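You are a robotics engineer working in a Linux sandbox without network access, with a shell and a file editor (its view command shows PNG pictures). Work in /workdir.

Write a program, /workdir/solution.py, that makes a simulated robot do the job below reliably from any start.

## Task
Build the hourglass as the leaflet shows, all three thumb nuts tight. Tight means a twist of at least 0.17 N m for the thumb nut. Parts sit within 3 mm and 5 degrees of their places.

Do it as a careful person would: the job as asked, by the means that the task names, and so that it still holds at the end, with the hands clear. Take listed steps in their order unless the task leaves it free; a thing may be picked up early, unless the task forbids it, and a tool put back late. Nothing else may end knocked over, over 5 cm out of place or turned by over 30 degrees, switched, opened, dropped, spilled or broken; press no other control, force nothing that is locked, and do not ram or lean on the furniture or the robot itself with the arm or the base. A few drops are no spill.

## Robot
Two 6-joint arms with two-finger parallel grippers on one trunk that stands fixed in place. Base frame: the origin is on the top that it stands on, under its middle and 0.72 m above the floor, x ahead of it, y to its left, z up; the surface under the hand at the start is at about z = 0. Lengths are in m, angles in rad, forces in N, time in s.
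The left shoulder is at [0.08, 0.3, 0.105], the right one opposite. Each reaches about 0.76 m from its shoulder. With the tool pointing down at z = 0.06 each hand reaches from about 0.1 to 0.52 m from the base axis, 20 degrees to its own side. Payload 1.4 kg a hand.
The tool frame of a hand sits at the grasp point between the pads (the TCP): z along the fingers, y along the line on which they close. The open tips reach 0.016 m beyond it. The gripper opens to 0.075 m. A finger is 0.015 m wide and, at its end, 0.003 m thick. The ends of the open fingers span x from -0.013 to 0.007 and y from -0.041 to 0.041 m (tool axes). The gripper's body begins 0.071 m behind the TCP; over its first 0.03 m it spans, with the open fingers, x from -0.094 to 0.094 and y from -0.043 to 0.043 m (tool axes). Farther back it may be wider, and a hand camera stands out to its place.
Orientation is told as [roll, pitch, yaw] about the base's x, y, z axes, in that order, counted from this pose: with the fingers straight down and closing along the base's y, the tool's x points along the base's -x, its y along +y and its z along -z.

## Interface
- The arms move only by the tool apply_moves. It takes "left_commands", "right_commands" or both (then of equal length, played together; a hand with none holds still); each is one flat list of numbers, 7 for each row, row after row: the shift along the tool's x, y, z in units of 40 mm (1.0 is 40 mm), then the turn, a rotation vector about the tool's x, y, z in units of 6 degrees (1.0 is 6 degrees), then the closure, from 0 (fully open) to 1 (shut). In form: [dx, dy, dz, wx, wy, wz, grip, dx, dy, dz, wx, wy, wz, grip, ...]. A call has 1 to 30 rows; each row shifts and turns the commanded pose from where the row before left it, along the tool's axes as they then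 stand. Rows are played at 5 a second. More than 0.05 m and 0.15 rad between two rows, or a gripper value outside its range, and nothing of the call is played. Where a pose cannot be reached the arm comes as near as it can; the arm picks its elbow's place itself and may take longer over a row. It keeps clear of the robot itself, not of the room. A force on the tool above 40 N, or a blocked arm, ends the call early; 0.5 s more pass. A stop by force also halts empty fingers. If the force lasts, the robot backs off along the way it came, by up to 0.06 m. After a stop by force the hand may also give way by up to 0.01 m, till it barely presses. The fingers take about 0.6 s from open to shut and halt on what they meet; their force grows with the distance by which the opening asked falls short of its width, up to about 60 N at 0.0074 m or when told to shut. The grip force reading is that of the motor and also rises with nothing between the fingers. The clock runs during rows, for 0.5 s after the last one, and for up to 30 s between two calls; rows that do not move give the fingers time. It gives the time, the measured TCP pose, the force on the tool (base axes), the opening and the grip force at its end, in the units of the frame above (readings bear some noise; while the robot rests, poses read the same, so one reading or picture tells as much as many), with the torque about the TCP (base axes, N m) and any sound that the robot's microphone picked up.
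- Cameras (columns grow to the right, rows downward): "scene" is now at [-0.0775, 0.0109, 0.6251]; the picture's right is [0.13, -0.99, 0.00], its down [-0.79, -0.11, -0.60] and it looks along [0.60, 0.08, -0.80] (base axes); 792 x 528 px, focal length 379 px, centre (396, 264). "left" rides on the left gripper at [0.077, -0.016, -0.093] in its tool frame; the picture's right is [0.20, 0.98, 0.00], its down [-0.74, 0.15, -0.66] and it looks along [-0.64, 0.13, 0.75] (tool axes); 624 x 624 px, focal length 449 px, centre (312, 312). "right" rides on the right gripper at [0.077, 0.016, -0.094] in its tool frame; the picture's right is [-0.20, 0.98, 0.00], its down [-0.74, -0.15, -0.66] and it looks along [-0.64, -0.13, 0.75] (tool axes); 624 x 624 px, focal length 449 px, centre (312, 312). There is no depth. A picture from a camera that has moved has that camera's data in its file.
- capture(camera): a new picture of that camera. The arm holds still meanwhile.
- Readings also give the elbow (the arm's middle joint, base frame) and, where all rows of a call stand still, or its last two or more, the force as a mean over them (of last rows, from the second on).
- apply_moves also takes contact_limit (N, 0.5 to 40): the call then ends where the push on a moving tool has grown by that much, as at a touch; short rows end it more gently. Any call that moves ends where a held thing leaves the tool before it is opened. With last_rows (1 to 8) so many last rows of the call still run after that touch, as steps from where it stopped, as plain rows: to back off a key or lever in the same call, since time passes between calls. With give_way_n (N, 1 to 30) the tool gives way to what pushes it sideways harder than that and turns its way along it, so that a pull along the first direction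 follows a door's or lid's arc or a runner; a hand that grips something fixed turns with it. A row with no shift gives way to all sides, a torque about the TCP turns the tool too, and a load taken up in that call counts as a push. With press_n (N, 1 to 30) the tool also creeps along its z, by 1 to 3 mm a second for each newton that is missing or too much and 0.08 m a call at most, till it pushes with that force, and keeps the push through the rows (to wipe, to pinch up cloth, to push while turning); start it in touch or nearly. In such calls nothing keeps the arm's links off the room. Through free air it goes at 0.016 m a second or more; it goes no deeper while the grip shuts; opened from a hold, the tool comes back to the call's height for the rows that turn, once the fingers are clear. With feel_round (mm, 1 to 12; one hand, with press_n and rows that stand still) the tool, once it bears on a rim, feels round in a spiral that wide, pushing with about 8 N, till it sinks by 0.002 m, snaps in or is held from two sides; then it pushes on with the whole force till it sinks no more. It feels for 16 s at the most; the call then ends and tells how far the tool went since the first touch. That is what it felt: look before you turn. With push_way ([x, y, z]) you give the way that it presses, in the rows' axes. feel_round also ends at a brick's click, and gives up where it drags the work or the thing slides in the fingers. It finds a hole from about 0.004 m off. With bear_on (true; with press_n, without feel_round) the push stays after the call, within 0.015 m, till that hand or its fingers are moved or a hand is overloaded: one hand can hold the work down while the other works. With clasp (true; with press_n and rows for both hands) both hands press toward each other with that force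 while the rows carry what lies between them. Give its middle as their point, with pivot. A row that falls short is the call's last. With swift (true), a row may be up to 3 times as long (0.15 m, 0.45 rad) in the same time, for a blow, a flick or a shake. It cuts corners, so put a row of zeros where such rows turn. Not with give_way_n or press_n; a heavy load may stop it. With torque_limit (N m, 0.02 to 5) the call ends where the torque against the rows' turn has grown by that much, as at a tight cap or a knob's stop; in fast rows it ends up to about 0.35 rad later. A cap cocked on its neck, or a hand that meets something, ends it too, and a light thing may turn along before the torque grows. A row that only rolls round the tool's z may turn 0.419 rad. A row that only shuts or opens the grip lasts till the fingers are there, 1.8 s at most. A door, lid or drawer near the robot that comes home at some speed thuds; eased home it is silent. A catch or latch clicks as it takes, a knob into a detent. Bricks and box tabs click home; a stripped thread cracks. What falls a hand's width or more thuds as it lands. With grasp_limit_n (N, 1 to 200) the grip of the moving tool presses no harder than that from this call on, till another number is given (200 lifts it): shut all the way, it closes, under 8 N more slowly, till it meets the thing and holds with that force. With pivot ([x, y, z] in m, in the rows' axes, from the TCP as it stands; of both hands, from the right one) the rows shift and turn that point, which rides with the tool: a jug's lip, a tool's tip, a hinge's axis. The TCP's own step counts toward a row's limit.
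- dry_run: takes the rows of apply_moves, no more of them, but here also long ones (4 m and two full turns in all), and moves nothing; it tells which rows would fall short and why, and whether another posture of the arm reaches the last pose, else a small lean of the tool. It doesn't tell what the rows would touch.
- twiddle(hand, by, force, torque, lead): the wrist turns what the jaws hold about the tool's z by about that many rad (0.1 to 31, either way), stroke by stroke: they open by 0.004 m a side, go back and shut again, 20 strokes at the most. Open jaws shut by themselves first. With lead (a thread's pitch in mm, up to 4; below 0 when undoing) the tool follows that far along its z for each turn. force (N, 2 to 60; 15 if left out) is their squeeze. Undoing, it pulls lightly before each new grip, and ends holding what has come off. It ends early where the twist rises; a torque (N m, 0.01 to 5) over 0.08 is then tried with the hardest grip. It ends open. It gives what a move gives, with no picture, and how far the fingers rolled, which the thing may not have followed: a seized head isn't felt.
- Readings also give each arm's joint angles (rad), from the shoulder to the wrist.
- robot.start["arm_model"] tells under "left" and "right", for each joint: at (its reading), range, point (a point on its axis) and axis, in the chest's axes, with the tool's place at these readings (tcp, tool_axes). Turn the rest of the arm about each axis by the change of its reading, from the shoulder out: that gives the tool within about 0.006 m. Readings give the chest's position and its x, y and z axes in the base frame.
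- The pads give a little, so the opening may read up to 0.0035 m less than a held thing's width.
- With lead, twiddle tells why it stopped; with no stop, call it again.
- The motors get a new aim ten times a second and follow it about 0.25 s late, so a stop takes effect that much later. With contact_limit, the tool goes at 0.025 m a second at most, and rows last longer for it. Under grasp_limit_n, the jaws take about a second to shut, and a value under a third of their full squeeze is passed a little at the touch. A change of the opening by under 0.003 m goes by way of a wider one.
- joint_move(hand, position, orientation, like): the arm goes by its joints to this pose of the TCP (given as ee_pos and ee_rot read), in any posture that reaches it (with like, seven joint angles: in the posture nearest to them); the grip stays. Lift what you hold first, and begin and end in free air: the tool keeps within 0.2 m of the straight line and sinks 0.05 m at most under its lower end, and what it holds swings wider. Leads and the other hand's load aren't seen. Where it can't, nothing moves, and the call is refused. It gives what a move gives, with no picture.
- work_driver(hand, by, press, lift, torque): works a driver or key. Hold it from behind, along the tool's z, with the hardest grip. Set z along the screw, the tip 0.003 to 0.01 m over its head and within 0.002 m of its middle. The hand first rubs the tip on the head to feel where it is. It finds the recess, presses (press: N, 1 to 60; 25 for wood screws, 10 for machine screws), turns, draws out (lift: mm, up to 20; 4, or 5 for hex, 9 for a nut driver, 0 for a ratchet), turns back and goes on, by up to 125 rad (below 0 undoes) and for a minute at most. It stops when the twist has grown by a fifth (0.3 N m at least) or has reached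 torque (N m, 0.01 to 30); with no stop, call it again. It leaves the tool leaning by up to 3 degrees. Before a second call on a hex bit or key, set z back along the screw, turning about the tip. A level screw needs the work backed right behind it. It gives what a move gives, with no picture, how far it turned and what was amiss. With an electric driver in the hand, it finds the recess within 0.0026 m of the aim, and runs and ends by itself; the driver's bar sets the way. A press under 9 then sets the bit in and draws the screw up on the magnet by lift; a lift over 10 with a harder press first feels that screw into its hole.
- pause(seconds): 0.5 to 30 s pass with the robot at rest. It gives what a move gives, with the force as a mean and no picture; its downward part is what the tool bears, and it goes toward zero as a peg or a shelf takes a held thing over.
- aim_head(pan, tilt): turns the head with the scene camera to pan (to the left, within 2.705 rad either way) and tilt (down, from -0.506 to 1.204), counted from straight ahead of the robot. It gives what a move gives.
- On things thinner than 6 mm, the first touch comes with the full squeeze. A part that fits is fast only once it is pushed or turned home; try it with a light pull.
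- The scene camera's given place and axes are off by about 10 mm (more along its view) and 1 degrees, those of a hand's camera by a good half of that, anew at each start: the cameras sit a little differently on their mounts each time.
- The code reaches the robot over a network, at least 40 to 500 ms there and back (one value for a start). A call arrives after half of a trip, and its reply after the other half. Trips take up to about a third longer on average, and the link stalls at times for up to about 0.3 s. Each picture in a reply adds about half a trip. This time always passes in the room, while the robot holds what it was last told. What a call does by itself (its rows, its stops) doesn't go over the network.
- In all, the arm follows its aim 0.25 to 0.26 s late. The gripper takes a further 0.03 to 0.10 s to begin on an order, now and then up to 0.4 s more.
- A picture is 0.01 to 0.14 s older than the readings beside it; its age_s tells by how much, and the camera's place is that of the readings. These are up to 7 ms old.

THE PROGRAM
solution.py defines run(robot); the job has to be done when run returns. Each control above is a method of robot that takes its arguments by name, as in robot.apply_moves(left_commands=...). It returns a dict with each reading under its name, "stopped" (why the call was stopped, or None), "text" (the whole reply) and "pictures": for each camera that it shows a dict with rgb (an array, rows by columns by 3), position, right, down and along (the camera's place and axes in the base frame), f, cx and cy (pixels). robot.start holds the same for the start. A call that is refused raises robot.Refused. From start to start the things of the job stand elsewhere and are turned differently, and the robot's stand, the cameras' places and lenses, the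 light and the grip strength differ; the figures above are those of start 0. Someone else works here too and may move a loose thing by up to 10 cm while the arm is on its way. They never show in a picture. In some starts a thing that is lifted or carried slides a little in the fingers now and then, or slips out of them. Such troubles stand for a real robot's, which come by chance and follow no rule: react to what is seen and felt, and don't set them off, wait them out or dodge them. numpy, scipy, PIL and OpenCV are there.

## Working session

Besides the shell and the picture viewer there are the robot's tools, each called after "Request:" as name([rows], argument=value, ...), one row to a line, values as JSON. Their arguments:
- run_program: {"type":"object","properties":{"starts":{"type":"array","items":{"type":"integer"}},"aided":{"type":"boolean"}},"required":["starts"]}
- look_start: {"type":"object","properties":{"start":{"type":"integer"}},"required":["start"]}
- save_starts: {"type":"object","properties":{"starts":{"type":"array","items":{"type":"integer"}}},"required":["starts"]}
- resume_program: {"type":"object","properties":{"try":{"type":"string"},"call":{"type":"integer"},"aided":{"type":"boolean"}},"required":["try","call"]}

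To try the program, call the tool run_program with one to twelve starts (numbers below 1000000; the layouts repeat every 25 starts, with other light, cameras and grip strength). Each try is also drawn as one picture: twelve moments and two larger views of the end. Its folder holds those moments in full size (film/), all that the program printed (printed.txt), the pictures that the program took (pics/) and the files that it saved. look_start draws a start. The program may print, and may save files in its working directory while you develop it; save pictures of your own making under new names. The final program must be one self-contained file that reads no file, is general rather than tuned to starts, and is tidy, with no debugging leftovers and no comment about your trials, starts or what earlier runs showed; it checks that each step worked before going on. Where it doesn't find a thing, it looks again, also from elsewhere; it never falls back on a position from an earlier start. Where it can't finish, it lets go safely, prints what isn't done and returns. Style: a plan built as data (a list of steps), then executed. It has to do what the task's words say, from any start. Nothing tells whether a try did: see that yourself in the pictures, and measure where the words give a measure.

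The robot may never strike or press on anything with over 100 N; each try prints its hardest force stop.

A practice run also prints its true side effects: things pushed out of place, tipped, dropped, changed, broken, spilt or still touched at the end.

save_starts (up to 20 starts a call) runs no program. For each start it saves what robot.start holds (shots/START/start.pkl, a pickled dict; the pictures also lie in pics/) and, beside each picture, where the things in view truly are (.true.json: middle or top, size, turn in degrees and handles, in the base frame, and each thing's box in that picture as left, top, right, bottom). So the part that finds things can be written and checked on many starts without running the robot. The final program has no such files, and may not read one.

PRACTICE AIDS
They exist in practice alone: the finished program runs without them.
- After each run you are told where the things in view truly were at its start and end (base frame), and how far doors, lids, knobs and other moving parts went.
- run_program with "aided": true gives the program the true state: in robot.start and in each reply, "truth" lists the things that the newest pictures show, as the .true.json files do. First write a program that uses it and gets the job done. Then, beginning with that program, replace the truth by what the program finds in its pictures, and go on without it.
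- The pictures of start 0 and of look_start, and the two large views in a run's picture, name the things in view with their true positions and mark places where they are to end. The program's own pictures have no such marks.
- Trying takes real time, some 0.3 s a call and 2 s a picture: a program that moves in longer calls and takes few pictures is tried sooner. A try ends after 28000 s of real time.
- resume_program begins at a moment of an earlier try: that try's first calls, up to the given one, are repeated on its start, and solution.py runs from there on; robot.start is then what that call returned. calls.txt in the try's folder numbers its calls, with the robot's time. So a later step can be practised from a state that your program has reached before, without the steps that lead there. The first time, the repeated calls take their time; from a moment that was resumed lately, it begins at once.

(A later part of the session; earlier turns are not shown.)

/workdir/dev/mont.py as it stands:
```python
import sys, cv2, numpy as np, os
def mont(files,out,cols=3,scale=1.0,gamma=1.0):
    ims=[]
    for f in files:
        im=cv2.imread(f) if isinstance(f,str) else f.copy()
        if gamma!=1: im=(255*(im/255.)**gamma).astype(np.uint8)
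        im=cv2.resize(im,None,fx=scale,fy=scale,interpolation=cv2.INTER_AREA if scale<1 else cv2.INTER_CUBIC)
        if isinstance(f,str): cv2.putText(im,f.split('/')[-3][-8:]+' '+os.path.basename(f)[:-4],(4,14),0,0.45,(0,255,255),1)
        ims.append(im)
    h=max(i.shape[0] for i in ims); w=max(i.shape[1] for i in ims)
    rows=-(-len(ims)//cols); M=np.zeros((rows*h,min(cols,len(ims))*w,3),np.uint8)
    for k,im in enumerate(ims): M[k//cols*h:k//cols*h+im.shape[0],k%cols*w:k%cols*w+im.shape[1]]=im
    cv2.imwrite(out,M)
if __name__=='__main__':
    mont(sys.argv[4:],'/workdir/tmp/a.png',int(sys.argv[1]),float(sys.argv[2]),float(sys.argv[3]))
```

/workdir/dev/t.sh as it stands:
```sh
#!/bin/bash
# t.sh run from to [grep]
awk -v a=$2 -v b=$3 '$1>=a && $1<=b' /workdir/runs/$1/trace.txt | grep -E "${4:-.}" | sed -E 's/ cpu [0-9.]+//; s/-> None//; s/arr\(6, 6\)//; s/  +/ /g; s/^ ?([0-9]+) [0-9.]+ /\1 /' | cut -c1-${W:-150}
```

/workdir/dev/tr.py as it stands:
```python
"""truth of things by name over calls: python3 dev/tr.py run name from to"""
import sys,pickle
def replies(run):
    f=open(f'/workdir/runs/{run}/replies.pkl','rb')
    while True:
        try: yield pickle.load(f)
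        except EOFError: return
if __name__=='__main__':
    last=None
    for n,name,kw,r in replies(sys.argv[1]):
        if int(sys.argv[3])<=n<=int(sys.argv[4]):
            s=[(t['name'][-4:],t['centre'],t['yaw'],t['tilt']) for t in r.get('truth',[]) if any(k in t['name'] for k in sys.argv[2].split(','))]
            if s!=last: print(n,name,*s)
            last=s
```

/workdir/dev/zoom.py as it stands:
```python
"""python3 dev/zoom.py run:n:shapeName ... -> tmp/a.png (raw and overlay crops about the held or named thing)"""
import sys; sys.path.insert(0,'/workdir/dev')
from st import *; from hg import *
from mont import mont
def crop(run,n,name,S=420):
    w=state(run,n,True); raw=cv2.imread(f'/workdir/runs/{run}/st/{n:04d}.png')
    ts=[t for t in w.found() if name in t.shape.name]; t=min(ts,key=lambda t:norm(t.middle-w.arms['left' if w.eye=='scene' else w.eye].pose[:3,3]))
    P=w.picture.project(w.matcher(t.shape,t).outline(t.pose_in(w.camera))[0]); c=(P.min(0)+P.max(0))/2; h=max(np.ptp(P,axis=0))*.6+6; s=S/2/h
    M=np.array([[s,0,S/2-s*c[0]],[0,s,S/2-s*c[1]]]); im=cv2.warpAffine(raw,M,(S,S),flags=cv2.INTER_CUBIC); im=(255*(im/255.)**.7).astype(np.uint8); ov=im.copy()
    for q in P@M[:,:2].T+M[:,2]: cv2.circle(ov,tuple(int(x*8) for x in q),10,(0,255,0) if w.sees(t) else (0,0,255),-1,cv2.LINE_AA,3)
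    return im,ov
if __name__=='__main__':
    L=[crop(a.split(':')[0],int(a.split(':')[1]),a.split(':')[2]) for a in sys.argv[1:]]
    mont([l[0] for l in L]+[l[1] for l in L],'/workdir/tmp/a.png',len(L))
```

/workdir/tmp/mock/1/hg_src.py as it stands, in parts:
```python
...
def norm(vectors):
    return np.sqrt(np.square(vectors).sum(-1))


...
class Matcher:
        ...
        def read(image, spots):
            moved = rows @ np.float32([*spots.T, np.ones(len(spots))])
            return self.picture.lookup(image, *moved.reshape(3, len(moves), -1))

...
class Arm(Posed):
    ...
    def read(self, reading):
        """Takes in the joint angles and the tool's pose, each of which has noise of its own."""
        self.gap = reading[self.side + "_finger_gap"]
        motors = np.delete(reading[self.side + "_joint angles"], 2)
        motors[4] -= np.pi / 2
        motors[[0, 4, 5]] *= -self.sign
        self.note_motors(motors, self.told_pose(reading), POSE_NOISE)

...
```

```bash
cd /workdir; grep -n "def make_nut" -A12 src/20_shapes.py; grep -n "def make_top" -A22 src/20_shapes.py; cat src/40_vision.py
```

```text
201:def make_nut():
202-    shape = Shape("thumb nut", 18 * MM, 12.2 * MM, "black", 2.5 * MM, 0.01)
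203-    shape.lathe([(4, 0), (12.2, 0), (12.2, 11.5), (10.5, 14), (7.5, 16.3), (4, 17.6), (0, 18)])
204-    return shape.pillar(12.2 * MM, 0, 18 * MM)
205-
206-
207-def make_leaflet():
208-    """It faces along its y axis; its frame lies under the middle of its lower edge."""
209-    across, along = np.array([-0.42, 0, 0]), np.array([0, -0.153, 0.263])
210-    shape = Shape("leaflet", 0.265, 0.21, "paper", 20 * MM).sheet(-across / 2, across, along)
211-    behind = -10 * MM * unit(cross(across, along))
212-    spots = itertools.product(np.linspace(-0.48, 0.48, 21), np.linspace(0.03, 0.97, 14))
213-    return shape.add_balls([a * across + b * along + behind for a, b in spots], 12 * MM)
169:def make_top():
170-    shape = Shape("marble top", 12 * MM, 67 * MM, "brass", 6 * MM, 0.45)
171-    shape.lathe([(60, 0), (67, 0), (67, 12), (15.5, 12), (15.5, 10)], tinted=False)
172-    for rod in RODS:
173-        shape.lathe([(5.7, 12), (3.5, 12)], rod)
174-        shape.rim(5.7 * MM, 12 * MM, (0, 1), (0, 1), rod, 3 * MM)
175-    return shape.pillar(67 * MM, 0, 12 * MM)
176-
177-
178-def make_cork():
179-    shape = Shape("cork ring", 12 * MM, 20 * MM, "cork", 4 * MM, 0.003)
180-    shape.lathe([(13, 0), (19.1, 0), (20.1, 1), (20.1, 11), (19.1, 12), (13, 12)])
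181-    shape.crisp |= abs(shape.edges[:, 0, 2] - 6 * MM) > 5.5 * MM
182-    for z, up in ((1, -1), (11, 1)):
183-        shape.rim(13 * MM, z * MM, (0, up), (0, up), (0, 0), shape.spacing)
184-    return shape.pillar(20 * MM, 0, 12 * MM)
185-
186-
187-def make_bulb():
188-    half = [(0, 0), (10.5, 0), (12, 1.2), (12, 11.1), (23.4, 14.1), (27.7, 21.3), (28.2, 34.3),
189-            (23.7, 47), (9.4, 65.3), (3.2, 72.2)]
190-    profile = half + [(radius, 152 - z) for radius, z in half[::-1]]
191-    shape = Shape("glass bulb", 152 * MM, 27.5 * MM, "sand", 4 * MM, 0.15).lathe(profile)
# ------------------------------------------------------------------ vision
# In this section poses and twists are in the camera's frame.

TILE = 0.08
SURE = 0.78   # a share of the outline on edges that leaves no doubt
SCATTER = np.random.default_rng(0).standard_normal((2400, 6)).clip(-2.8, 2.8)
SCATTER[0] = 0
OPPONENTS = np.float32([[1, 0, -1], [-0.5, 1, -0.5], [1 / 3, 1 / 3, 1 / 3]])
EDGE_CHANNELS = np.float32([[0.7], [1.5], [1.0]]) * OPPONENTS


def blur(image, sigma):
    return cv2.GaussianBlur(image, (0, 0), sigma)


class Picture:
    """A picture, with maps of where it has edges and where it has a tint."""

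    def __init__(self, shot):
        self.rgb = blur(shot["rgb"].astype(np.float32), 0.7)
        self.size = np.array(self.rgb.shape[1::-1])
        self.focal = shot["f"]
        self.centre = np.array([shot["cx"], shot["cy"]]) - 0.5
        self.tone = cv2.transform(np.log(self.rgb + 8), OPPONENTS)
        self.table_tone = np.zeros(3)
        self.maps = {}

    def project(self, points):
        return self.centre + self.focal * points[..., :2] / np.maximum(points[..., 2:], 0.01)

    def shows(self, points, border=4):
        pixels = self.project(points)
        inside = (pixels > border) & (pixels < self.size - 1 - border)
        return inside.all(-1) & (points[..., 2] > 0.03)

    def grain(self, level):
        """Edge directions, as doubled angles so that a jumble averages to nothing."""
        if ("grain", level) not in self.maps:
            if level == 1:
                channels = cv2.transform(np.log(self.rgb + 25), EDGE_CHANNELS)
                dx, dy = (cv2.Sobel(channels, -1, i, 1 - i, scale=1 / 8) for i in (1, 0))
                xx, yy, xy = (cv2.transform(a * b, np.ones((1, 3)))
                              for a, b in ((dx, dx), (dy, dy), (dx, dy)))
                field = np.dstack([xx - yy, 2 * xy]) / (xx + yy + 0.022 ** 2)[..., None]
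                field = blur(field, 0.7)
            else:
                field = blur(self.grain(1), 0.8 * level) * np.float32(0.55 + 0.4 * level)
            self.maps["grain", level] = field
        return self.maps["grain", level]

    def tint(self, name):
        if name not in self.maps:
            mean, spread = TINTS[name]
            off = (self.tone - np.float32(self.table_tone + mean)) / np.float32(spread)
            self.maps[name] = np.exp(-0.5 * cv2.transform(off * off, np.ones((1, 3))))
        return self.maps[name]

    def lookup(self, image, x, y, z):
        """A map's values where these points appear."""
        scale, centre = np.float32(self.focal) / np.maximum(z, 0.01), np.float32(self.centre)
        return cv2.remap(image, x * scale + centre[0], y * scale + centre[1], cv2.INTER_NEAREST)

    def nearest_edges(self, pixels, normals, reach):
        """How far along each normal the best edge lies, and how strong it is."""
        steps = np.arange(-reach - 1.5, reach + 1.51, 0.5)
        spots = (pixels[:, None] + steps[:, None] * normals[:, None]).astype(np.float32)
        colours = cv2.remap(self.rgb, spots[..., 0], spots[..., 1], cv2.INTER_LINEAR,
                            borderMode=cv2.BORDER_REPLICATE) @ EDGE_CHANNELS.T
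        slope = norm(colours[:, 3:] - colours[:, :-3]) / 1.5
        before, peak, after = slope[:, :-2], slope[:, 1:-1], slope[:, 2:]
        where = steps[2:-3] + 0.25
        strength = np.minimum(peak / (colours[:, 2:-3, 2] + 25) / 0.08, 1)
        strength = strength * ((peak > before) & (peak >= after) & (strength > 0.15))
        best = (np.arange(len(pixels)),
                (strength * np.exp(-0.8 * (where / reach) ** 2)).argmax(1))
        bend = np.minimum(before[best] - 2 * peak[best] + after[best], -1e-6)
        between = np.clip(0.25 * (before[best] - after[best]) / bend, -0.25, 0.25)
        return where[best[1]] + between, strength[best]


@dataclass
class Sighting:
    """A shape fitted to a picture."""
    pose: np.ndarray
    shown: float = 0.0        # share of the outline that the camera could see
    support: float = 0.0      # share of that which lies on edges
    tint: float = 0.0         # how well the colour fits
    points: int = 0           # how many points of the outline were fitted
    information: np.ndarray = None
    pull: np.ndarray = None
    middle: np.ndarray = None   # of the points that were fitted

    def convincing(self, shape, strictly=False):
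        least_tint = -1 if shape in (FOOT, TOP, BULB) else 0.1
        support = self.support + 0.2 * self.tint * (shape is PLANT)
        if strictly:
            return self.shown > 0.45 and self.tint > least_tint and support > 0.55
        enough = self.shown > 0.25 or self.points >= 14 and support > SURE
        return enough and (self.tint > least_tint or support > SURE) and support > 0.5

    def plausible(self):
        """Whether it will do as a glimpse of something that is expected right there."""
        return self.points >= 25 and self.support > 0.55

    def softened(self, sigmas):
        """Its pose, information and pull, allowing for errors that the picture can't show."""
        root = twist_about(self.pose[:3, 3] - self.middle) * sigmas
        soften = np.linalg.inv(np.eye(6) + self.information @ root @ root.T)
        return self.pose, soften @ self.information, soften @ self.pull

    def surprise(self, pose, covariance):
        """The squared number of deviations by which it differs from the expected pose."""
        values, vectors = np.linalg.eigh(self.information)
        root = (vectors * np.sqrt(np.maximum(values, 0))).T
        misfit = root @ twist_to(self.pose, pose)
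        return misfit @ np.linalg.solve(np.eye(6) + root @ covariance @ root.T, misfit)


class Silhouette:
    """The outline of several things as it is seen from one place; it serves as a shape."""

    tint, spacing = "brass", 4 * MM

    def __init__(self, outlines, pose):
        points, across, border = map(np.concatenate, zip(*outlines))
        self.lines = carry(inverse(pose), points), across @ pose[:3, :3], border

    def outline(self, _):
        return self.lines

    def patches(self, _):
        return np.zeros((0, 3))


class Matcher:
    """Fits one shape to one picture, leaving out what the screens hide."""

    def __init__(self, picture, shape, screens=()):
        self.picture, self.shape, self.screens = picture, shape, screens

    def visible(self, points):
        shown = self.picture.shows(points)
        if not shown.any():
            return shown
        rays = unit(points)
        middle = unit(rays[shown].mean(0))
        cone = np.arccos(min(1, (rays[shown] @ middle).min()))
        for solid, into, centre, margin in self.screens:
            width = np.arcsin(min(1, (solid.radius + margin) / norm(centre)))
            if width > 1.5 or np.arccos(min(1, unit(centre) @ middle)) < cone + width:
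                ends = carry(into, points - (2.5 * MM + 1.5 * margin) * rays)
                shown &= ~solid.crosses(into[:3, 3], ends, margin)
        return shown

    def outline(self, pose):
        """The visible outline: points, normals across it, border marks, visible share."""
        points, across, border = self.shape.outline(inverse(pose)[:3, 3])
        points, across = carry(pose, points), across @ pose[:3, :3].T
        shown = self.visible(points)
        return points[shown], across[shown], border[shown], shown.sum() / max(len(shown), 1)

    def sensitivity(self, pose, points, across):
        """Pixels that each outline point moves along its normal for a twist."""
        scale = self.picture.focal / (points[:, 2] * norm(across[:, :2]))
        return scale[:, None] * np.c_[across, cross(points - pose[:3, 3], across)]

    def agreement(self, pose, moves, level):
        """For each move of the shape, how well the edges and how well the colours agree."""
        points, across, border, _ = self.outline(pose)
        if len(points) < 6:
            return np.zeros((2, len(moves)))
        rows = np.float32(moves[:, :3]).transpose(1, 0, 2).reshape(-1, 4)

        def read(image, spots):
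            moved = rows @ np.float32([*spots.T, np.ones(len(spots))])
            return self.picture.lookup(image, *moved.reshape(3, len(moves), -1))

        some = slice(None, None, 1 + len(points) // 70)
        doubled = 2 * heading(across[some])
        directions = np.float32([np.cos(doubled), np.sin(doubled)]).T.ravel()
        grain = read(self.picture.grain(level), points[some]).reshape(len(moves), -1)
        edges = grain @ directions / len(doubled)

        patches = carry(pose, self.shape.patches(inverse(pose)[:3, 3]))
        patches = patches[self.visible(patches)]
        if len(patches) < 3 or not border.any():
            return edges, np.zeros(len(moves))
        tint = self.picture.tint(self.shape.tint)
        halo = (points + across * 4 * points[:, 2:] / self.picture.focal)[border]
        return edges, (read(tint, patches).mean(1)
                       - 0.5 * read(tint, halo[::1 + len(halo) // 20]).mean(1))

    def search(self, pose, covariance):
        """A few twists, of those that the covariance allows, that agree best; coarse to fine."""
        points, across, _, _ = self.outline(pose)
        values, vectors = np.linalg.eigh(covariance)
        root = vectors * np.sqrt(np.maximum(values, 0))
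        _, spread, axes = np.linalg.svd(self.sensitivity(pose, points, across) @ root,
                                        full_matrices=False)
        spread, root = spread / np.sqrt(len(points)) + 1e-9, root @ axes.T
        if spread[0] < 0.7:
            return np.zeros((1, 6))
        level = next((n for n in (1, 2, 4) if np.maximum(1, 3 * spread / n).prod() < 2400), 8)
        count = int(np.clip(4 * np.maximum(1, 3 * spread / level).prod(), 200, 2400))
        tries = 1.2 * SCATTER[:count] * (spread > 0.4)
        for level in (n for n in (8, 4, 2, 1, 1) if n <= level):
            edges, tint = self.agreement(pose, nudge(pose, tries @ root.T) @ inverse(pose), level)
            order = np.argsort(0.008 * dot(tries, tries) - edges - 0.5 * tint)
            kept = tries[order[:1]]
            for other in tries[order[1:60]]:
                if len(kept) < 8 and norm((kept - other) * spread).min() > level:
                    kept = np.vstack([kept, other])
            jitter = SCATTER[:600 // len(kept)] * np.minimum(0.7, 0.6 * level / spread)
            tries = (kept[:, None] + jitter * (spread > 0.4)).reshape(-1, 6)
        return kept[:4] @ root.T

    def fit(self, pose, covariance):
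        """Finds the shape near the pose."""
        best = Sighting(pose)
        for twist in self.search(pose, covariance) if len(self.outline(pose)[0]) >= 8 else ():
            best = max(best, self.refine(pose, covariance, twist), key=lambda s: s.support)
            if best.support > SURE:
                break
        return best

    def refine(self, pose, covariance, twist):
        """Draws the outline onto the nearest edges."""
        swell, reach = 0.0, 4.0
        for _ in range(14):
            fitted = nudge(pose, twist)
            points, across, border, shown = self.outline(fitted)
            if len(points) < 8:
                return Sighting(pose)
            normals = unit(across[:, :2])
            pixels = self.picture.project(points) + swell * border[:, None] * normals
            offsets, strength = self.picture.nearest_edges(pixels, normals, reach)
            spacing = self.shape.spacing * self.picture.focal / points[:, 2]
            weights = (strength * np.minimum(1, spacing / 4) / 0.6 ** 2
                       / (1 + (offsets / (0.4 * reach)) ** 2) ** 2)
            weights *= min(1, 130 / (weights.sum() + 1e-9))
            # Blur makes outlines look a little fatter or thinner: one more unknown.
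            rows = np.c_[self.sensitivity(fitted, points, across), border]
            normal, pull = rows.T @ (weights[:, None] * rows), rows.T @ (weights * offsets)
            stiffness, swelling = normal[6, 6] + 0.25 ** -2, pull[6] - swell * 0.25 ** -2
            information = normal[:6, :6] - np.outer(normal[6, :6], normal[6, :6]) / stiffness
            pull = pull[:6] - normal[6, :6] * swelling / stiffness
            step = np.linalg.solve(np.eye(6) + covariance @ information, covariance @ pull - twist)
            twist, swell = twist + step, swell + (swelling - normal[6, :6] @ step) / stiffness
            if abs(rows[:, :6] @ step).max() < 0.15 * reach:
                if reach < 2:
                    break
                reach -= 1.25
        edges, tint = self.agreement(fitted, np.eye(4)[None], 1)
        close = np.minimum(1, 2.5 * strength) * (abs(offsets) < 0.9)
        return Sighting(fitted, shown, (close.mean() + edges[0]) / 2, tint[0], len(points),
                        information, pull, points.mean(0))

    def scan(self, table, rests, tiles, size, level):
        """Slides resting poses over tiles of the table; gives (score, pose, rest), best first."""
        found = []
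        tint = self.picture.tint(self.shape.tint)
        reach = size / 2 + self.shape.radius
        block = np.array(list(itertools.product((-reach, reach), (-reach, reach), (0, 0.05))))
        for tile in tiles:
            corners = carry(table, block + [*tile, 0])
            pixels = self.picture.project(corners).clip(0, self.picture.size).astype(int)
            (left, top), (right, bottom) = pixels.min(0), pixels.max(0)
            if size >= TILE and (tint[top:bottom, left:right] > 0.4).sum() < 12:
                continue
            count = int(size * self.picture.focal / max(corners[:, 2].mean(), 0.2) / level) + 2
            grid = np.array(list(itertools.product(np.linspace(-size, size, count) / 2, repeat=2)))
            moves = shift(*table[:3, :2] @ grid.T)
            for rest in rests:
                pose = table @ shift(*tile) @ rest.pose
                scores = sum(self.agreement(pose, moves, level))
                for _ in range(2):
                    best = scores.argmax()
                    found.append((scores[best], moves[best] @ pose, rest))
                    scores[norm(grid - grid[best]) < 0.02] = -1
        return sorted(found, key=lambda entry: -entry[0])
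```

```bash
cd /workdir; F='s/ (foot|boar|leaf|plan|bulb|ring|coll|colu)(\([^)]*\))?//g'; W=170 dev/t.sh 028_start39 680 712 "look|disc|PRINT|take|forget" | sed -E "$F"; echo; W=170 dev/t.sh 028_start39 880 900 "look|disc|PRINT|take|forget|shut" | sed -E "$F"; python3 dev/tr.py 028_start39 nut 684 700 | cut -c1-200 | head -5; echo;  W=170 dev/t.sh 028_start36 1195 1258 "look|disc|PRINT|take|forget|shut" | sed -E "$F" | head -40
```

```text
681 look left nut(-3,8,0) nut(-2,6,0)
684 PRINT the left arm was stopped: stopped in row 11 (left hand): the held thing left the tool; the commanded pose is now the measured one; trying again
684 forget nut calls 0
690 look left nut(-3,8,0)
690 discover nut [236. 46. 9.](-1,2,0 t0/180)
690 take left nut Grip <0.5 >
694 look left nut(-3,8,0) nut(-5,12,-0)
699 look left nut(-3,9,0) nut(4,6,0 t0/180) nut(-5,12,-0)
702 look left nut(-3,8,0)
707 look left nut(-3,7,1 t2/2) nut(4,6,0 t0/180)
710 look left top(-9,8,0) nut(-7,9,0)

880 look left nut(-5,-1,0 t0/180)
884 look left nut(-5,-1,0 t0/180)
888 look left nut(-4,-0,0 t0/180)
890 shut 15 calls 1 gap 24.4
893 look left nut(-5,-2,1 t2/180)
898 look left top(-8,8,0) nut(-7,9,1) nut(-1,9,2 t1/178)
684 joint_move ('lumn', [0.281, 0.263, 0.102], -122.0, 0) ('lumn', [0.284, 0.351, 0.102], -179.0, 0) ('lumn', [0.359, 0.303, 0.102], -160.0, 0) (' nut', [0.237, 0.044, 0.009], 124.0, 180) (' nut', [0.

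1195 shut 20 calls 1 gap 24.0
1202 look left top(2,0,0) nut(1,0,-1 t5/0)
1203 shut 20 calls 1 gap 24.2
1209 look left top(2,0,0) nut(1,0,0 t5/0)
1211 shut 20 calls 1 gap 23.6
1217 look left top(2,0,0) nut(1,0,0 t5/0)
1218 shut 20 calls 1 gap 23.9
1225 look left top(2,1,0) nut(2,1,0 t5/0)
1228 look left top(2,2,0) nut(1,0,0) nut(1,2,0 t5/0) nut(0,1,0)
1233 look left top(2,2,0) nut(2,2,0 t5/0) nut(0,1,0)
1236 look left top(2,2,0) nut(2,2,-0 t5/0)
1236 PRINT the thumb nut doesn't sit right; trying again
1237 take left nut Grip <0.5 >
1241 look left nut(1,0,0)
1244 look left nut(1,0,0)
1246 look left nut(1,0,0)
1248 shut 15 calls 1 gap 24.3
1251 look left nut(0,-1,2)
1256 look left top(2,2,0) nut(3,3,-0) nut(2,2,-0 t4/0)
```

```bash
cd /workdir; cat dev/st.py; python3 dev/zoom.py 028_start39:880:nut 028_start39:884:nut 028_start39:888:nut 028_start39:893:nut 028_start29:809:nut
```

```text
import sys, glob; sys.path.insert(0,'/workdir/dev')
import harness, numpy as np, cv2
from tr import replies
hg=harness.load(path=None)
def state(run,n,take=False):
    """world before look n, with its picture taken in but nothing observed"""
    w,eye,shot,things=harness.undump(hg,f'/workdir/runs/{run}/st/{n:04d}.pkl'); shot['rgb']=cv2.imread(f'/workdir/runs/{run}/st/{n:04d}.png')[:,:,::-1].copy()
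    if take: w.take_in(eye,shot,things)
    else:
        o=w.observe; w.observe=lambda *a:None; w.take_in(eye,shot,things); del w.observe
    return w
def truth(run,n):
    T=[]
    for k,name,kw,r in replies(run):
        if k>n: break
        T=r.get('truth',T)
    return T
```

View /workdir/tmp/a.png

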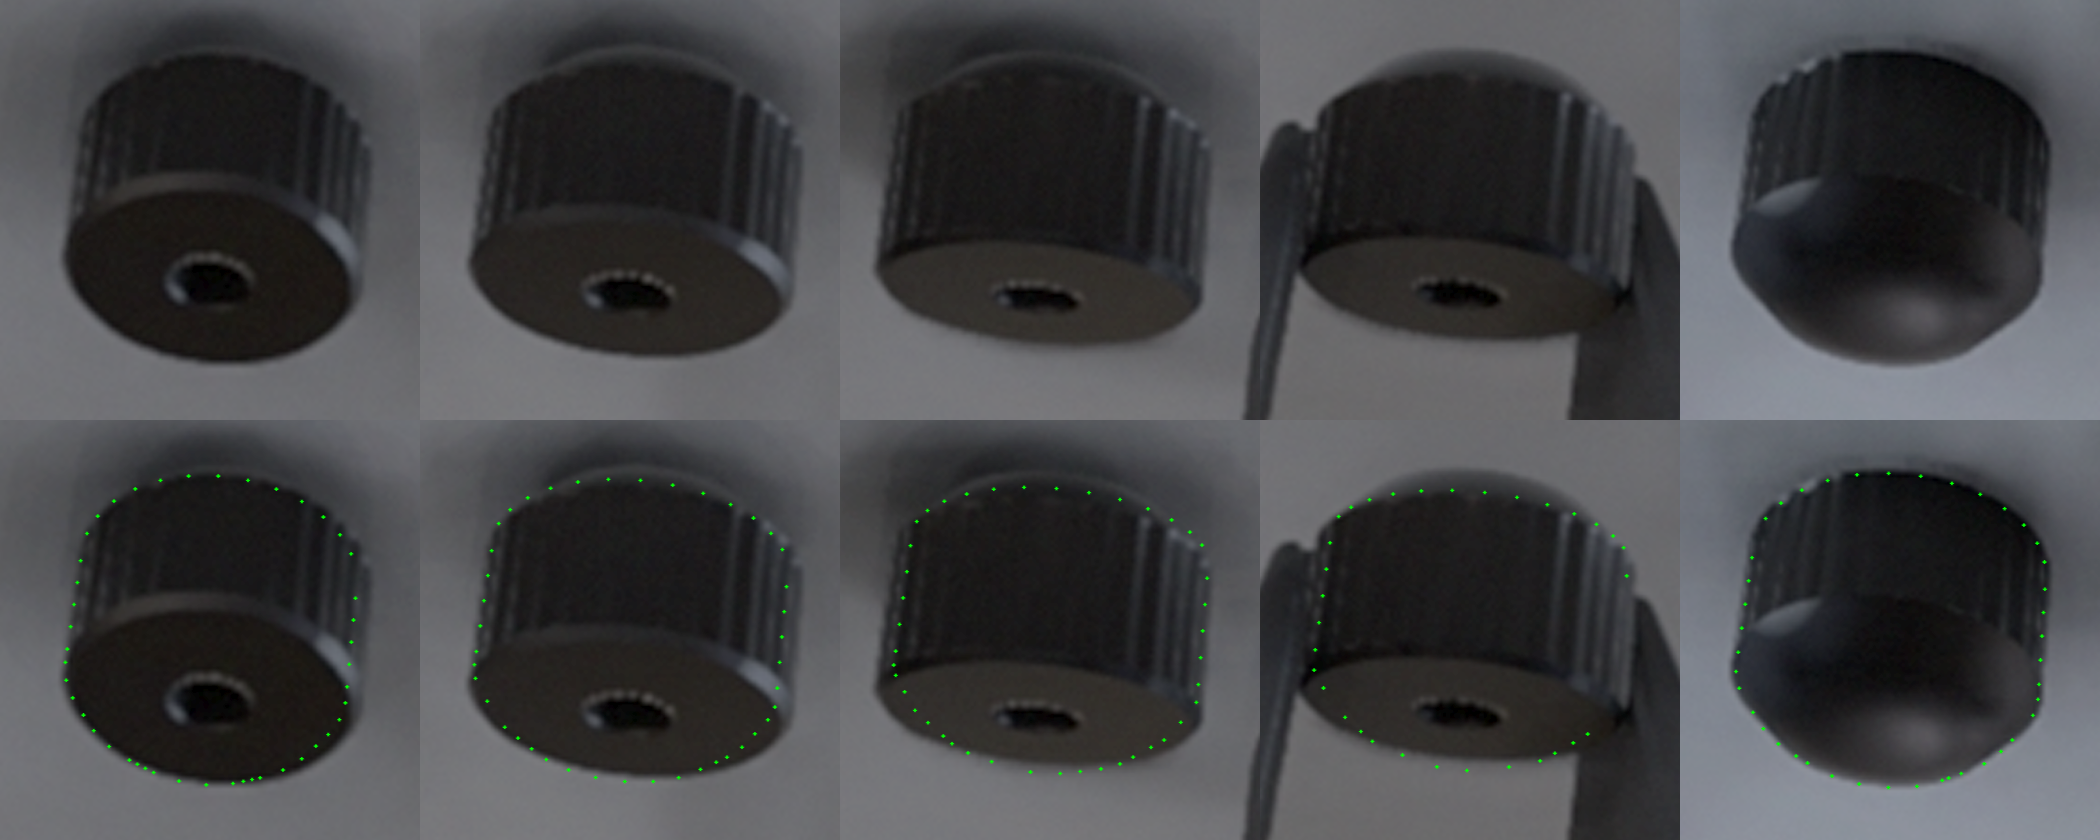

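```bash
cd /workdir; F='s/ (foot|boar|leaf|plan|bulb|ring|coll|colu)(\([^)]*\))?//g'; W=150 dev/t.sh 028_start29 884 987 "look|disc|PRINT|take|forget|shut" | sed -E "$F" | grep -v "^[0-9]* look left top([^)]*)$" | tail -28 | head -16; echo ...; W=150 dev/t.sh 028_start29 1425 1453 "look|disc|PRINT|take|forget|shut|choose" | sed -E "$F"| tail -12; python3 - <<'EOF'
import sys; sys.path.insert(0,'/workdir/dev')
from tr import replies
for run in ('028_start29','028_start39','028_start36','028_start50','028_start53','028_start49'):
    last={}
    for n,name,kw,r in replies(run):
        for t in r.get('truth',[]):
            if 'nut' in t['name'] and t['tilt']>20 and abs(t['centre'][0]-.35)<.6:
                k=(round(t['centre'][0]/.01),round(t['centre'][1]/.01),round(t['centre'][2]/.004),round(t['tilt']/20)); last.setdefault(k,[n,n,t['centre'],t['tilt']])[1]=n
    print(run,[v for v in last.values() if v[1]-v[0]>12])
EOF
```

```text
889 look left top(-16,4,-0) !nut(-16,6,2 t8/90)
892 look left top(-16,4,-0) nut(-16,5,0 t7/90)
898 look left top(-16,4,-0) !nut(-16,5,0 t7/90)
903 look left top(-16,4,-0) nut(-17,5,0 t7/90)
912 look left !nut(-17,5,0 t7/90)
913 shut 15 calls 1 gap 17.2
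914 PRINT the fingers did not close on the thumb nut; trying again
916 take left nut Grip <2.6 >
919 look left top(-16,4,-1) nut(-18,7,2 t8/90)
922 look left top(-16,4,-0) nut(-17,8,0 t9/90)
925 look left nut(-17,7,1 t11/90)
929 shut 15 calls 1 gap 16.9
930 PRINT the fingers did not close on the thumb nut; trying again
932 take left nut Grip <2.3 >
936 look left top(-16,4,-1) !nut(-15,9,1 t11/90)
939 look left top(-16,4,-0) nut(-16,8,-2 t12/90)
...
1436 look left top(-16,4,-1) nut(-16,3,1 t2/0)
1438 shut 20 calls 1 gap 23.9
1445 look left top(-17,5,-1) nut(-16,4,1 t2/0)
1445 choose_pick World [nut] nut False -> <inf > calls 0
1445 choose_pick World [nut] nut True -> <inf > calls 0
1445 choose_pick World [nut] nut False -> <inf > calls 0
1445 choose_pick World [nut] nut True -> <inf > calls 0
1445 choose_pick World [nut] nut False -> <inf > calls 0
1445 choose_pick World [nut] nut True -> <inf > calls 0
1448 look left
1453 look left
1453 PRINT no thumb nut can be taken as it lies; trying again
028_start29 [[837, 991, [0.402, 0.444, 0.185], 89], [913, 987, [0.402, 0.444, 0.185], 91], [992, 1120, [0.38, 0.425, 0.178], 90], [1087, 1516, [0.38, 0.426, 0.178], 90]]
028_start39 [[683, 891, [0.237, 0.044, 0.009], 180], [897, 1246, [0.278, 0.35, 0.204], 178], [900, 925, [0.275, 0.349, 0.198], 176], [902, 1415, [0.277, 0.349, 0.194], 177], [903, 1383, [0.275, 0.349, 0.197], 176], [926, 989, [0.273, 0.347, 0.199], 175], [927, 1432, [0.274, 0.348, 0.197], 176], [981, 1014, [0.273, 0.35, 0.203], 173], [1024, 1051, [0.27, 0.348, 0.184], 156], [1057, 1073, [0.285, 0.353, 0.194], 161], [1074, 1405, [0.286, 0.352, 0.193], 175], [1346, 1408, [0.287, 0.352, 0.196], 179], [1454, 1517, [0.282, 0.33, 0.183], 165], [1455, 1518, [0.282, 0.332, 0.182], 180], [1520, 1561, [0.279, 0.321, 0.182], 180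], [1562, 1582, [0.288, 0.319, 0.182], 180], [1585, 1888, [0.31, 0.308, 0.178], 90]]
028_start36 [[602, 800, [0.558, 0.426, 0.008], 90], [801, 829, [0.564, 0.438, 0.008], 90], [830, 858, [0.566, 0.443, 0.008], 90], [859, 885, [0.575, 0.503, 0.008], 90], [895, 923, [0.4, 0.418, 0.008], 90], [930, 949, [0.499, 0.119, 0.246], 180], [961, 2011, [0.5, 0.12, 0.102], 180], [1837, 2011, [0.194, 0.194, 0.012], 88]]
028_start50 [[1668, 1731, [0.851, 0.371, 0.012], 90]]
028_start53 [[1067, 1087, [0.272, 0.064, 0.009], 180]]
028_start49 []
```

```bash
cd /workdir; sed -n 20,150p src/20_shapes.py; sed -n '/^class Thing/,$p' src/50_estimate.py
```

```text
    "wood": ((0.42, 0.02, -0.05), (0.13, 0.04, 0.45)),
    "paper": ((0.16, 0.01, 0.15), (0.08, 0.04, 0.35)),
    "leaf": ((0.25, 0.45, -0.7), (0.35, 0.2, 0.7)),
    "sand": ((0.0, 0.0, -0.55), (0.12, 0.04, 0.3)),
}


class Shape:
    """What a kind of thing looks like and how much room it takes."""

    def __init__(self, name, height, radius, tint, spacing, mass=0.0):
        self.name, self.height, self.radius = name, height, radius
        self.tint, self.spacing, self.mass = tint, spacing, mass
        self.edges = np.zeros((0, 4, 3))  # point, tangent, normals of the two faces
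        self.crisp = np.zeros(0, bool)    # which edges show against the shape itself
        self.glass = None                 # the (radius, z) profile of a body of glass
        self.flanks = np.zeros((0, 6))    # axis x, y, radius, z, normal's radial and z part
        self.skin = np.zeros((0, 2, 3))   # point and normal where it shows its tint
        self.balls = np.zeros((0, 4))     # centre and radius
        self.solids = []

    def lathe(self, profile, at=(0, 0), tinted=True, spacing=None):
        """Adds a round surface. The (radius, z) profile in mm runs out, up and in."""
        spacing = spacing or self.spacing
        profile = np.array(profile, float) * MM
        steps = np.diff(profile, axis=0)
        normals = unit(steps[:, ::-1] * [1, -1])
        for start, step, normal in zip(profile, steps, normals):
            count = max(1, round(norm(step) / spacing))
            rings = start + step * (np.arange(count)[:, None] + 0.5) / count
            if normal[0] > 0.05:
                flanks = [[*at, *ring, *normal] for ring in rings]
                self.flanks = np.vstack([self.flanks, flanks])
            if tinted and normal[0] > -0.5:
                for radius, z in rings[count // 4::2]:
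                    out = circle(8)
                    skin = np.stack([out * radius + [*at, z], out * normal[0] + UP * normal[1]], 1)
                    self.skin = np.vstack([self.skin, skin])
        for (radius, z), before, after in zip(profile[1:], normals, normals[1:]):
            bend = before[0] * after[1] - before[1] * after[0]
            if bend > 0.1:
                if min(before[0], after[0]) < -0.5:
                    before = after = max(before, after, key=lambda normal: normal[0])
                self.rim(radius, z, before, after, at, spacing, bend > 0.8)
        return self

    def add_edges(self, edges, crisp=True):
        self.edges = np.vstack([self.edges, edges])
        self.crisp = np.r_[self.crisp, np.full(len(edges), crisp)]
        return self

    def rim(self, radius, z, before, after, at, spacing, crisp=True):
        out = circle(max(10, round(2 * np.pi * radius / spacing)))
        faces = [out * normal[0] + UP * normal[1] for normal in (before, after)]
        return self.add_edges(np.stack([out * radius + [*at, z], cross(UP, out), *faces], 1), crisp)

    def line(self, start, end, face, other_face):
        count = max(1, round(norm(end - start) / self.spacing))
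        edges = [[start + (end - start) * (i + 0.5) / count, unit(end - start), face, other_face]
                 for i in range(count)]
        return self.add_edges(edges)

    def sheet(self, corner, across, along):
        """Adds a flat rectangle whose front is the side of across x along."""
        front = unit(cross(across, along))
        corners = corner + np.array([0 * across, across, across + along, along])
        for start, end in zip(corners, np.roll(corners, -1, 0)):
            self.line(start, end, front, -unit(cross(front, end - start)))
        spots = itertools.product(np.linspace(0.06, 0.94, 5), repeat=2)
        self.skin = np.array([[corner + a * across + b * along, front] for a, b in spots])
        self.solids.append(Solid(np.vstack([corners, corners - 2 * MM * front])))
        return self

    def add_balls(self, centres, radius):
        centres = np.reshape(centres, (-1, 3))
        self.balls = np.vstack([self.balls, np.c_[centres, np.full(len(centres), radius)]])
        return self

    def pillar(self, radius, low, high, at=(0, 0)):
        """Takes up the room of an upright cylinder."""
        self.solids.append(Solid.prism([(radius, low), (radius, high)], at,
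                                       16 if radius > 0.03 else 8))
        size = min(radius, (high - low) / 2)
        if size > 0.7 * radius:
            count = int((high - low) / max(radius, 5 * MM)) + 1
            heights = np.linspace(low + 0.7 * size, high - 0.7 * size, count)
            return self.add_balls([[*at, z] for z in heights], radius)
        for ring in np.arange(radius - size, 0.01, -3 * size):
            self.add_balls(circle(int(4.5 * ring / size)) * ring + [*at, low + size], size)
        return self

    def outline(self, eye):
        """Points of the outline seen from the eye, with the normals that lie across it.

        The third result marks the points that border on the background.
        """
        points, tangents, faces = self.edges[:, 0], self.edges[:, 1], self.edges[:, 2:]
        rays = unit(eye - points)
        facing = dot(faces, rays[:, None])
        across = unit(cross(rays, tangents))
        across *= np.where(dot(across, faces.sum(1)) < 0, -1, 1)[:, None]
        border = facing.min(1) < 0
        shown = np.where(self.crisp, facing.max(1) > 0.12, border & (facing.max(1) > 0))

        axis, (radius, z, outward, upward) = self.flanks[:, :2], self.flanks[:, 2:].T
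        away = eye[:2] - axis
        cosine = (radius - upward / outward * (eye[2] - z)) / (norm(away) + 1e-9)
        grazed = np.tile(abs(cosine) < 0.97, 2)
        half = np.arccos(np.clip(cosine, -1, 1))
        angles = (heading(away) + np.array([half, -half])).reshape(2, -1, 1)
        out = np.concatenate([np.cos(angles), np.sin(angles), 0 * angles], -1)
        limbs = (out * radius[:, None] + np.c_[axis, z]).reshape(-1, 3)
        normals = (out * outward[:, None] + UP * upward[:, None]).reshape(-1, 3)
        points = np.vstack([points[shown], limbs[grazed]])
        kept = slice(None) if self.glass is None else ~self.against_glass(eye, points)
        return (points[kept], np.vstack([across[shown], normals[grazed]])[kept],
                np.r_[border[shown], np.ones(grazed.sum(), bool)][kept])

    def against_glass(self, eye, points):
        """Which points have the glass body in front of or behind them."""
        spots = points + np.linspace(-0.12, 0.12, 41)[:, None, None] * unit(eye - points)
        radii = np.interp(spots[..., 2], *self.glass.T[::-1], left=0, right=0)
        return (norm(spots[..., :2]) < radii - 0.5 * MM).any(0)

    def patches(self, eye):
        """Points that show the tint to the eye."""
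        points, normals = self.skin[:, 0], self.skin[:, 1]
        points = points[dot(normals, unit(eye - points)) > 0.45]
        return points[::1 + len(points) // 30]


class Thing(Frame):
    """A part or a piece of the surroundings; its local pose is None until it is found."""

    def __init__(self, base, shape):
        super().__init__(base, None, np.zeros(6))
        self.shape = shape
        # How much larger than its model it looks, as a share.
        self.oversize = Scalar(self.estimate, 0.16 * MM / max(shape.radius, shape.height / 4))
        self.misses = 0       # pictures in a row that should have shown it and did not
        self.missed_at = None   # where it stood before it was lost from sight
        self.taken_from = self.let_go_at = None
        self.sightings = 0
        self.seen_at = -1     # the number of the last picture that showed it
        self.seen_near = False
        self.fitted = False   # whether it is in its place in the hourglass

    @property
    def found(self):
        return self.local is not None and (not isinstance(self.parent, Thing) or self.parent.found)

    @property
    def pose(self):
        if self.local is None:
            raise Trouble(f"the {self.shape.name} has been lost from sight")
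        return self.parent.pose @ self.local

    @property
    def middle(self):
        return (self.pose @ shift(z=self.shape.height / 2))[:3, 3]

    def looks(self, camera):
        """The pose at which its model would look like it, and that pose's Jacobian."""
        pose, rows = self.pose_in(camera), self.jacobian_in(camera)
        ray = (pose @ shift(z=self.shape.height / 2))[:3, 3]
        pose[:3, 3] -= self.oversize.value * ray
        rows[:3, self.oversize.slot] -= ray[:, None]
        return pose, rows

    def measure_looks(self, camera, seen, information, pull):
        def misfit():
            pose, rows = self.looks(camera)
            return rows, twist_to(seen, pose)

        self.oversize.drift(0.98)
        self.estimate.fuse(misfit, information, pull)

    def turn_over(self):
        """Calls the other end of a symmetrical part its underside."""
        self.local = self.local @ shift(z=self.shape.height) @ POINT_DOWN
        self.loosen(doubt(2, 1, 1))

    def leeway(self):
        """How it may stir unseen, as a matrix of deviations in its parent's axes."""
        if isinstance(self.parent, Arm):
            in_the_pads = np.array([1.5 * MM, 0.3 * MM, 1.5 * MM, 0.7 * DEG, 2 * DEG, 0.7 * DEG])
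            return twist_about(self.local[:3, 3] - PAD) * in_the_pads
        if isinstance(self.parent, Thing):
            return np.diag(doubt(0.7, 1.0, 0.7, 0.5))
        return np.diag(doubt(1.5, 0.02, 0.02, 1.0))
```

```bash
cd /workdir; cat > tmp/t9.py <<'EOF'
import sys,glob,re; sys.path.insert(0,'/workdir/dev')
import numpy as np
from tr import replies
for d in sorted(glob.glob('/workdir/runs/02[2-8]_start*')):
    run=d.split('/')[-1]
    try: txt=open(d+'/trace.txt').read()
    except: continue
    if 'left the tool' not in txt: continue
    R=list(replies(run))
    for i,(n,name,kw,r) in enumerate(R):
        if 'left the tool' in str(r.get('stopped')):
            side='left' if 'left_commands' in kw else 'right'
            what=re.findall(r'^\s*(\d+) +[\d.]+ +take \w+ (\w+)',txt,re.M); what=[w for m,w in what if int(m)<n][-1]
            p=np.array(r[side+'_ee_pos']); 
            before=[t['centre'] for t in R[i-3][3].get('truth',[]) if what in t['name']]
            seen={}
            for m,_,_,q in R[i+1:i+40]:
                for t in q.get('truth',[]):
                    if what in t['name'] and (t['tilt']>5 or np.linalg.norm(np.array(t['centre'][:2])-p[:2])<.04): seen[tuple(np.round(t['centre'],2))]=t['tilt']
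            print(run,n,what,'at',p.round(2),[(tuple(float(x) for x in k),v,'d%.2f'%np.linalg.norm(np.array(k[:2])-p[:2])) for k,v in list(seen.items())[:1]])
EOF
python3 tmp/t9.py
```

```text
024_start77 127 collar at [0.24 0.32 0.07] [((0.26, 0.31, 0.01), 90, 'd0.03')]
026_start64 1376 nut at [0.3  0.35 0.2 ] [((0.28, 0.35, 0.1), 0, 'd0.02')]
026_start65 116 bulb at [0.56 0.35 0.23] [((0.57, 0.35, 0.08), 1, 'd0.01')]
026_start65 369 collar at [0.35 0.13 0.19] [((0.34, 0.09, 0.01), 90, 'd0.05')]
026_start65 1312 nut at [0.4  0.18 0.19] [((0.42, 0.16, 0.1), 0, 'd0.03')]
026_start67 482 collar at [0.33 0.13 0.23] []
026_start67 622 collar at [ 0.26 -0.07  0.07] [((0.26, -0.08, 0.01), 0, 'd0.01')]
026_start67 808 column at [0.48 0.26 0.27] [((0.45, 0.3, 0.02), 80, 'd0.05')]
026_start67 1329 nut at [0.39 0.26 0.19] [((0.44, 0.21, 0.1), 180, 'd0.07')]
026_start67 1387 nut at [0.39 0.26 0.2 ] [((0.44, 0.21, 0.1), 180, 'd0.07')]
026_start70 695 top at [0.39 0.24 0.22] []
026_start72 1268 nut at [ 0.15 -0.44  0.2 ] [((0.14, -0.44, 0.1), 0, 'd0.01')]
026_start72 1277 nut at [ 0.15 -0.44  0.2 ] [((0.14, -0.43, 0.1), 0, 'd0.01')]
026_start72 1278 nut at [ 0.15 -0.44  0.2 ] [((0.14, -0.43, 0.1), 0, 'd0.01')]
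026_start74 1117 nut at [0.43 0.04 0.19] [((0.42, 0.02, 0.1), 0, 'd0.02')]
026_start74 1130 nut at [0.42 0.04 0.19] [((0.42, 0.02, 0.1), 0, 'd0.02')]
026_start74 1141 nut at [0.42 0.04 0.19] [((0.42, 0.02, 0.1), 0, 'd0.02')]
026_start74 1165 nut at [0.41 0.01 0.2 ] [((0.43, 0.02, 0.1), 0, 'd0.02')]
026_start74 1177 nut at [0.42 0.01 0.21] [((0.43, 0.02, 0.1), 0, 'd0.01')]
026_start74 1186 nut at [0.41 0.01 0.2 ] [((0.43, 0.02, 0.1), 0, 'd0.02')]
026_start74 1187 nut at [0.41 0.01 0.2 ] [((0.43, 0.02, 0.1), 0, 'd0.02')]
026_start74 1200 nut at [0.41 0.01 0.2 ] [((0.43, 0.02, 0.1), 0, 'd0.02')]
026_start74 1212 nut at [0.43 0.01 0.21] [((0.43, 0.02, 0.1), 0, 'd0.01')]
026_start74 1222 nut at [0.41 0.01 0.2 ] [((0.43, 0.03, 0.1), 0, 'd0.03')]
026_start74 1238 nut at [0.42 0.01 0.2 ] [((0.43, 0.03, 0.1), 0, 'd0.02')]
026_start74 1251 nut at [0.43 0.01 0.21] [((0.43, 0.03, 0.1), 0, 'd0.02')]
026_start74 1261 nut at [0.42 0.01 0.2 ] [((0.43, 0.03, 0.1), 0, 'd0.02')]
026_start74 1274 nut at [0.43 0.01 0.21] [((0.43, 0.03, 0.1), 0, 'd0.02')]
026_start74 1306 nut at [0.43 0.05 0.18] [((0.44, 0.02, 0.1), 0, 'd0.03')]
028_start29 714 top at [ 0.1  -0.15  0.16] [((0.13, -0.17, 0.01), 0, 'd0.04')]
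028_start35 1152 nut at [0.36 0.04 0.21] [((0.36, 0.05, 0.1), 0, 'd0.01')]
028_start36 180 bulb at [0.45 0.13 0.19] [((0.5, 0.21, 0.04), 101, 'd0.10')]
028_start36 602 column at [0.49 0.26 0.28] [((0.56, 0.43, 0.01), 90, 'd0.19')]
028_start39 683 nut at [0.2  0.07 0.24] [((0.24, 0.04, 0.01), 180, 'd0.05')]
028_start42 2077 nut at [0.43 0.21 0.19] [((0.44, 0.2, 0.1), 0, 'd0.01')]
028_start49 1250 nut at [0.45 0.14 0.05] [((0.45, 0.13, 0.01), 0, 'd0.01')]
028_start49 1792 nut at [ 0.36 -0.03  0.21] [((0.35, -0.04, 0.1), 0, 'd0.02')]
028_start50 287 collar at [0.13 0.07 0.08] [((0.14, 0.07, 0.01), 0, 'd0.01')]
028_start50 1668 nut at [0.51 0.46 0.47] [((0.85, 0.37, 0.01), 90, 'd0.35')]
028_start53 1067 nut at [0.29 0.1  0.23] [((0.27, 0.06, 0.01), 180, 'd0.04')]
028_start53 1093 nut at [0.3  0.09 0.21] []
028_start57 324 collar at [ 0.41 -0.09  0.07] [((0.44, -0.1, 0.01), 90, 'd0.03')]
```

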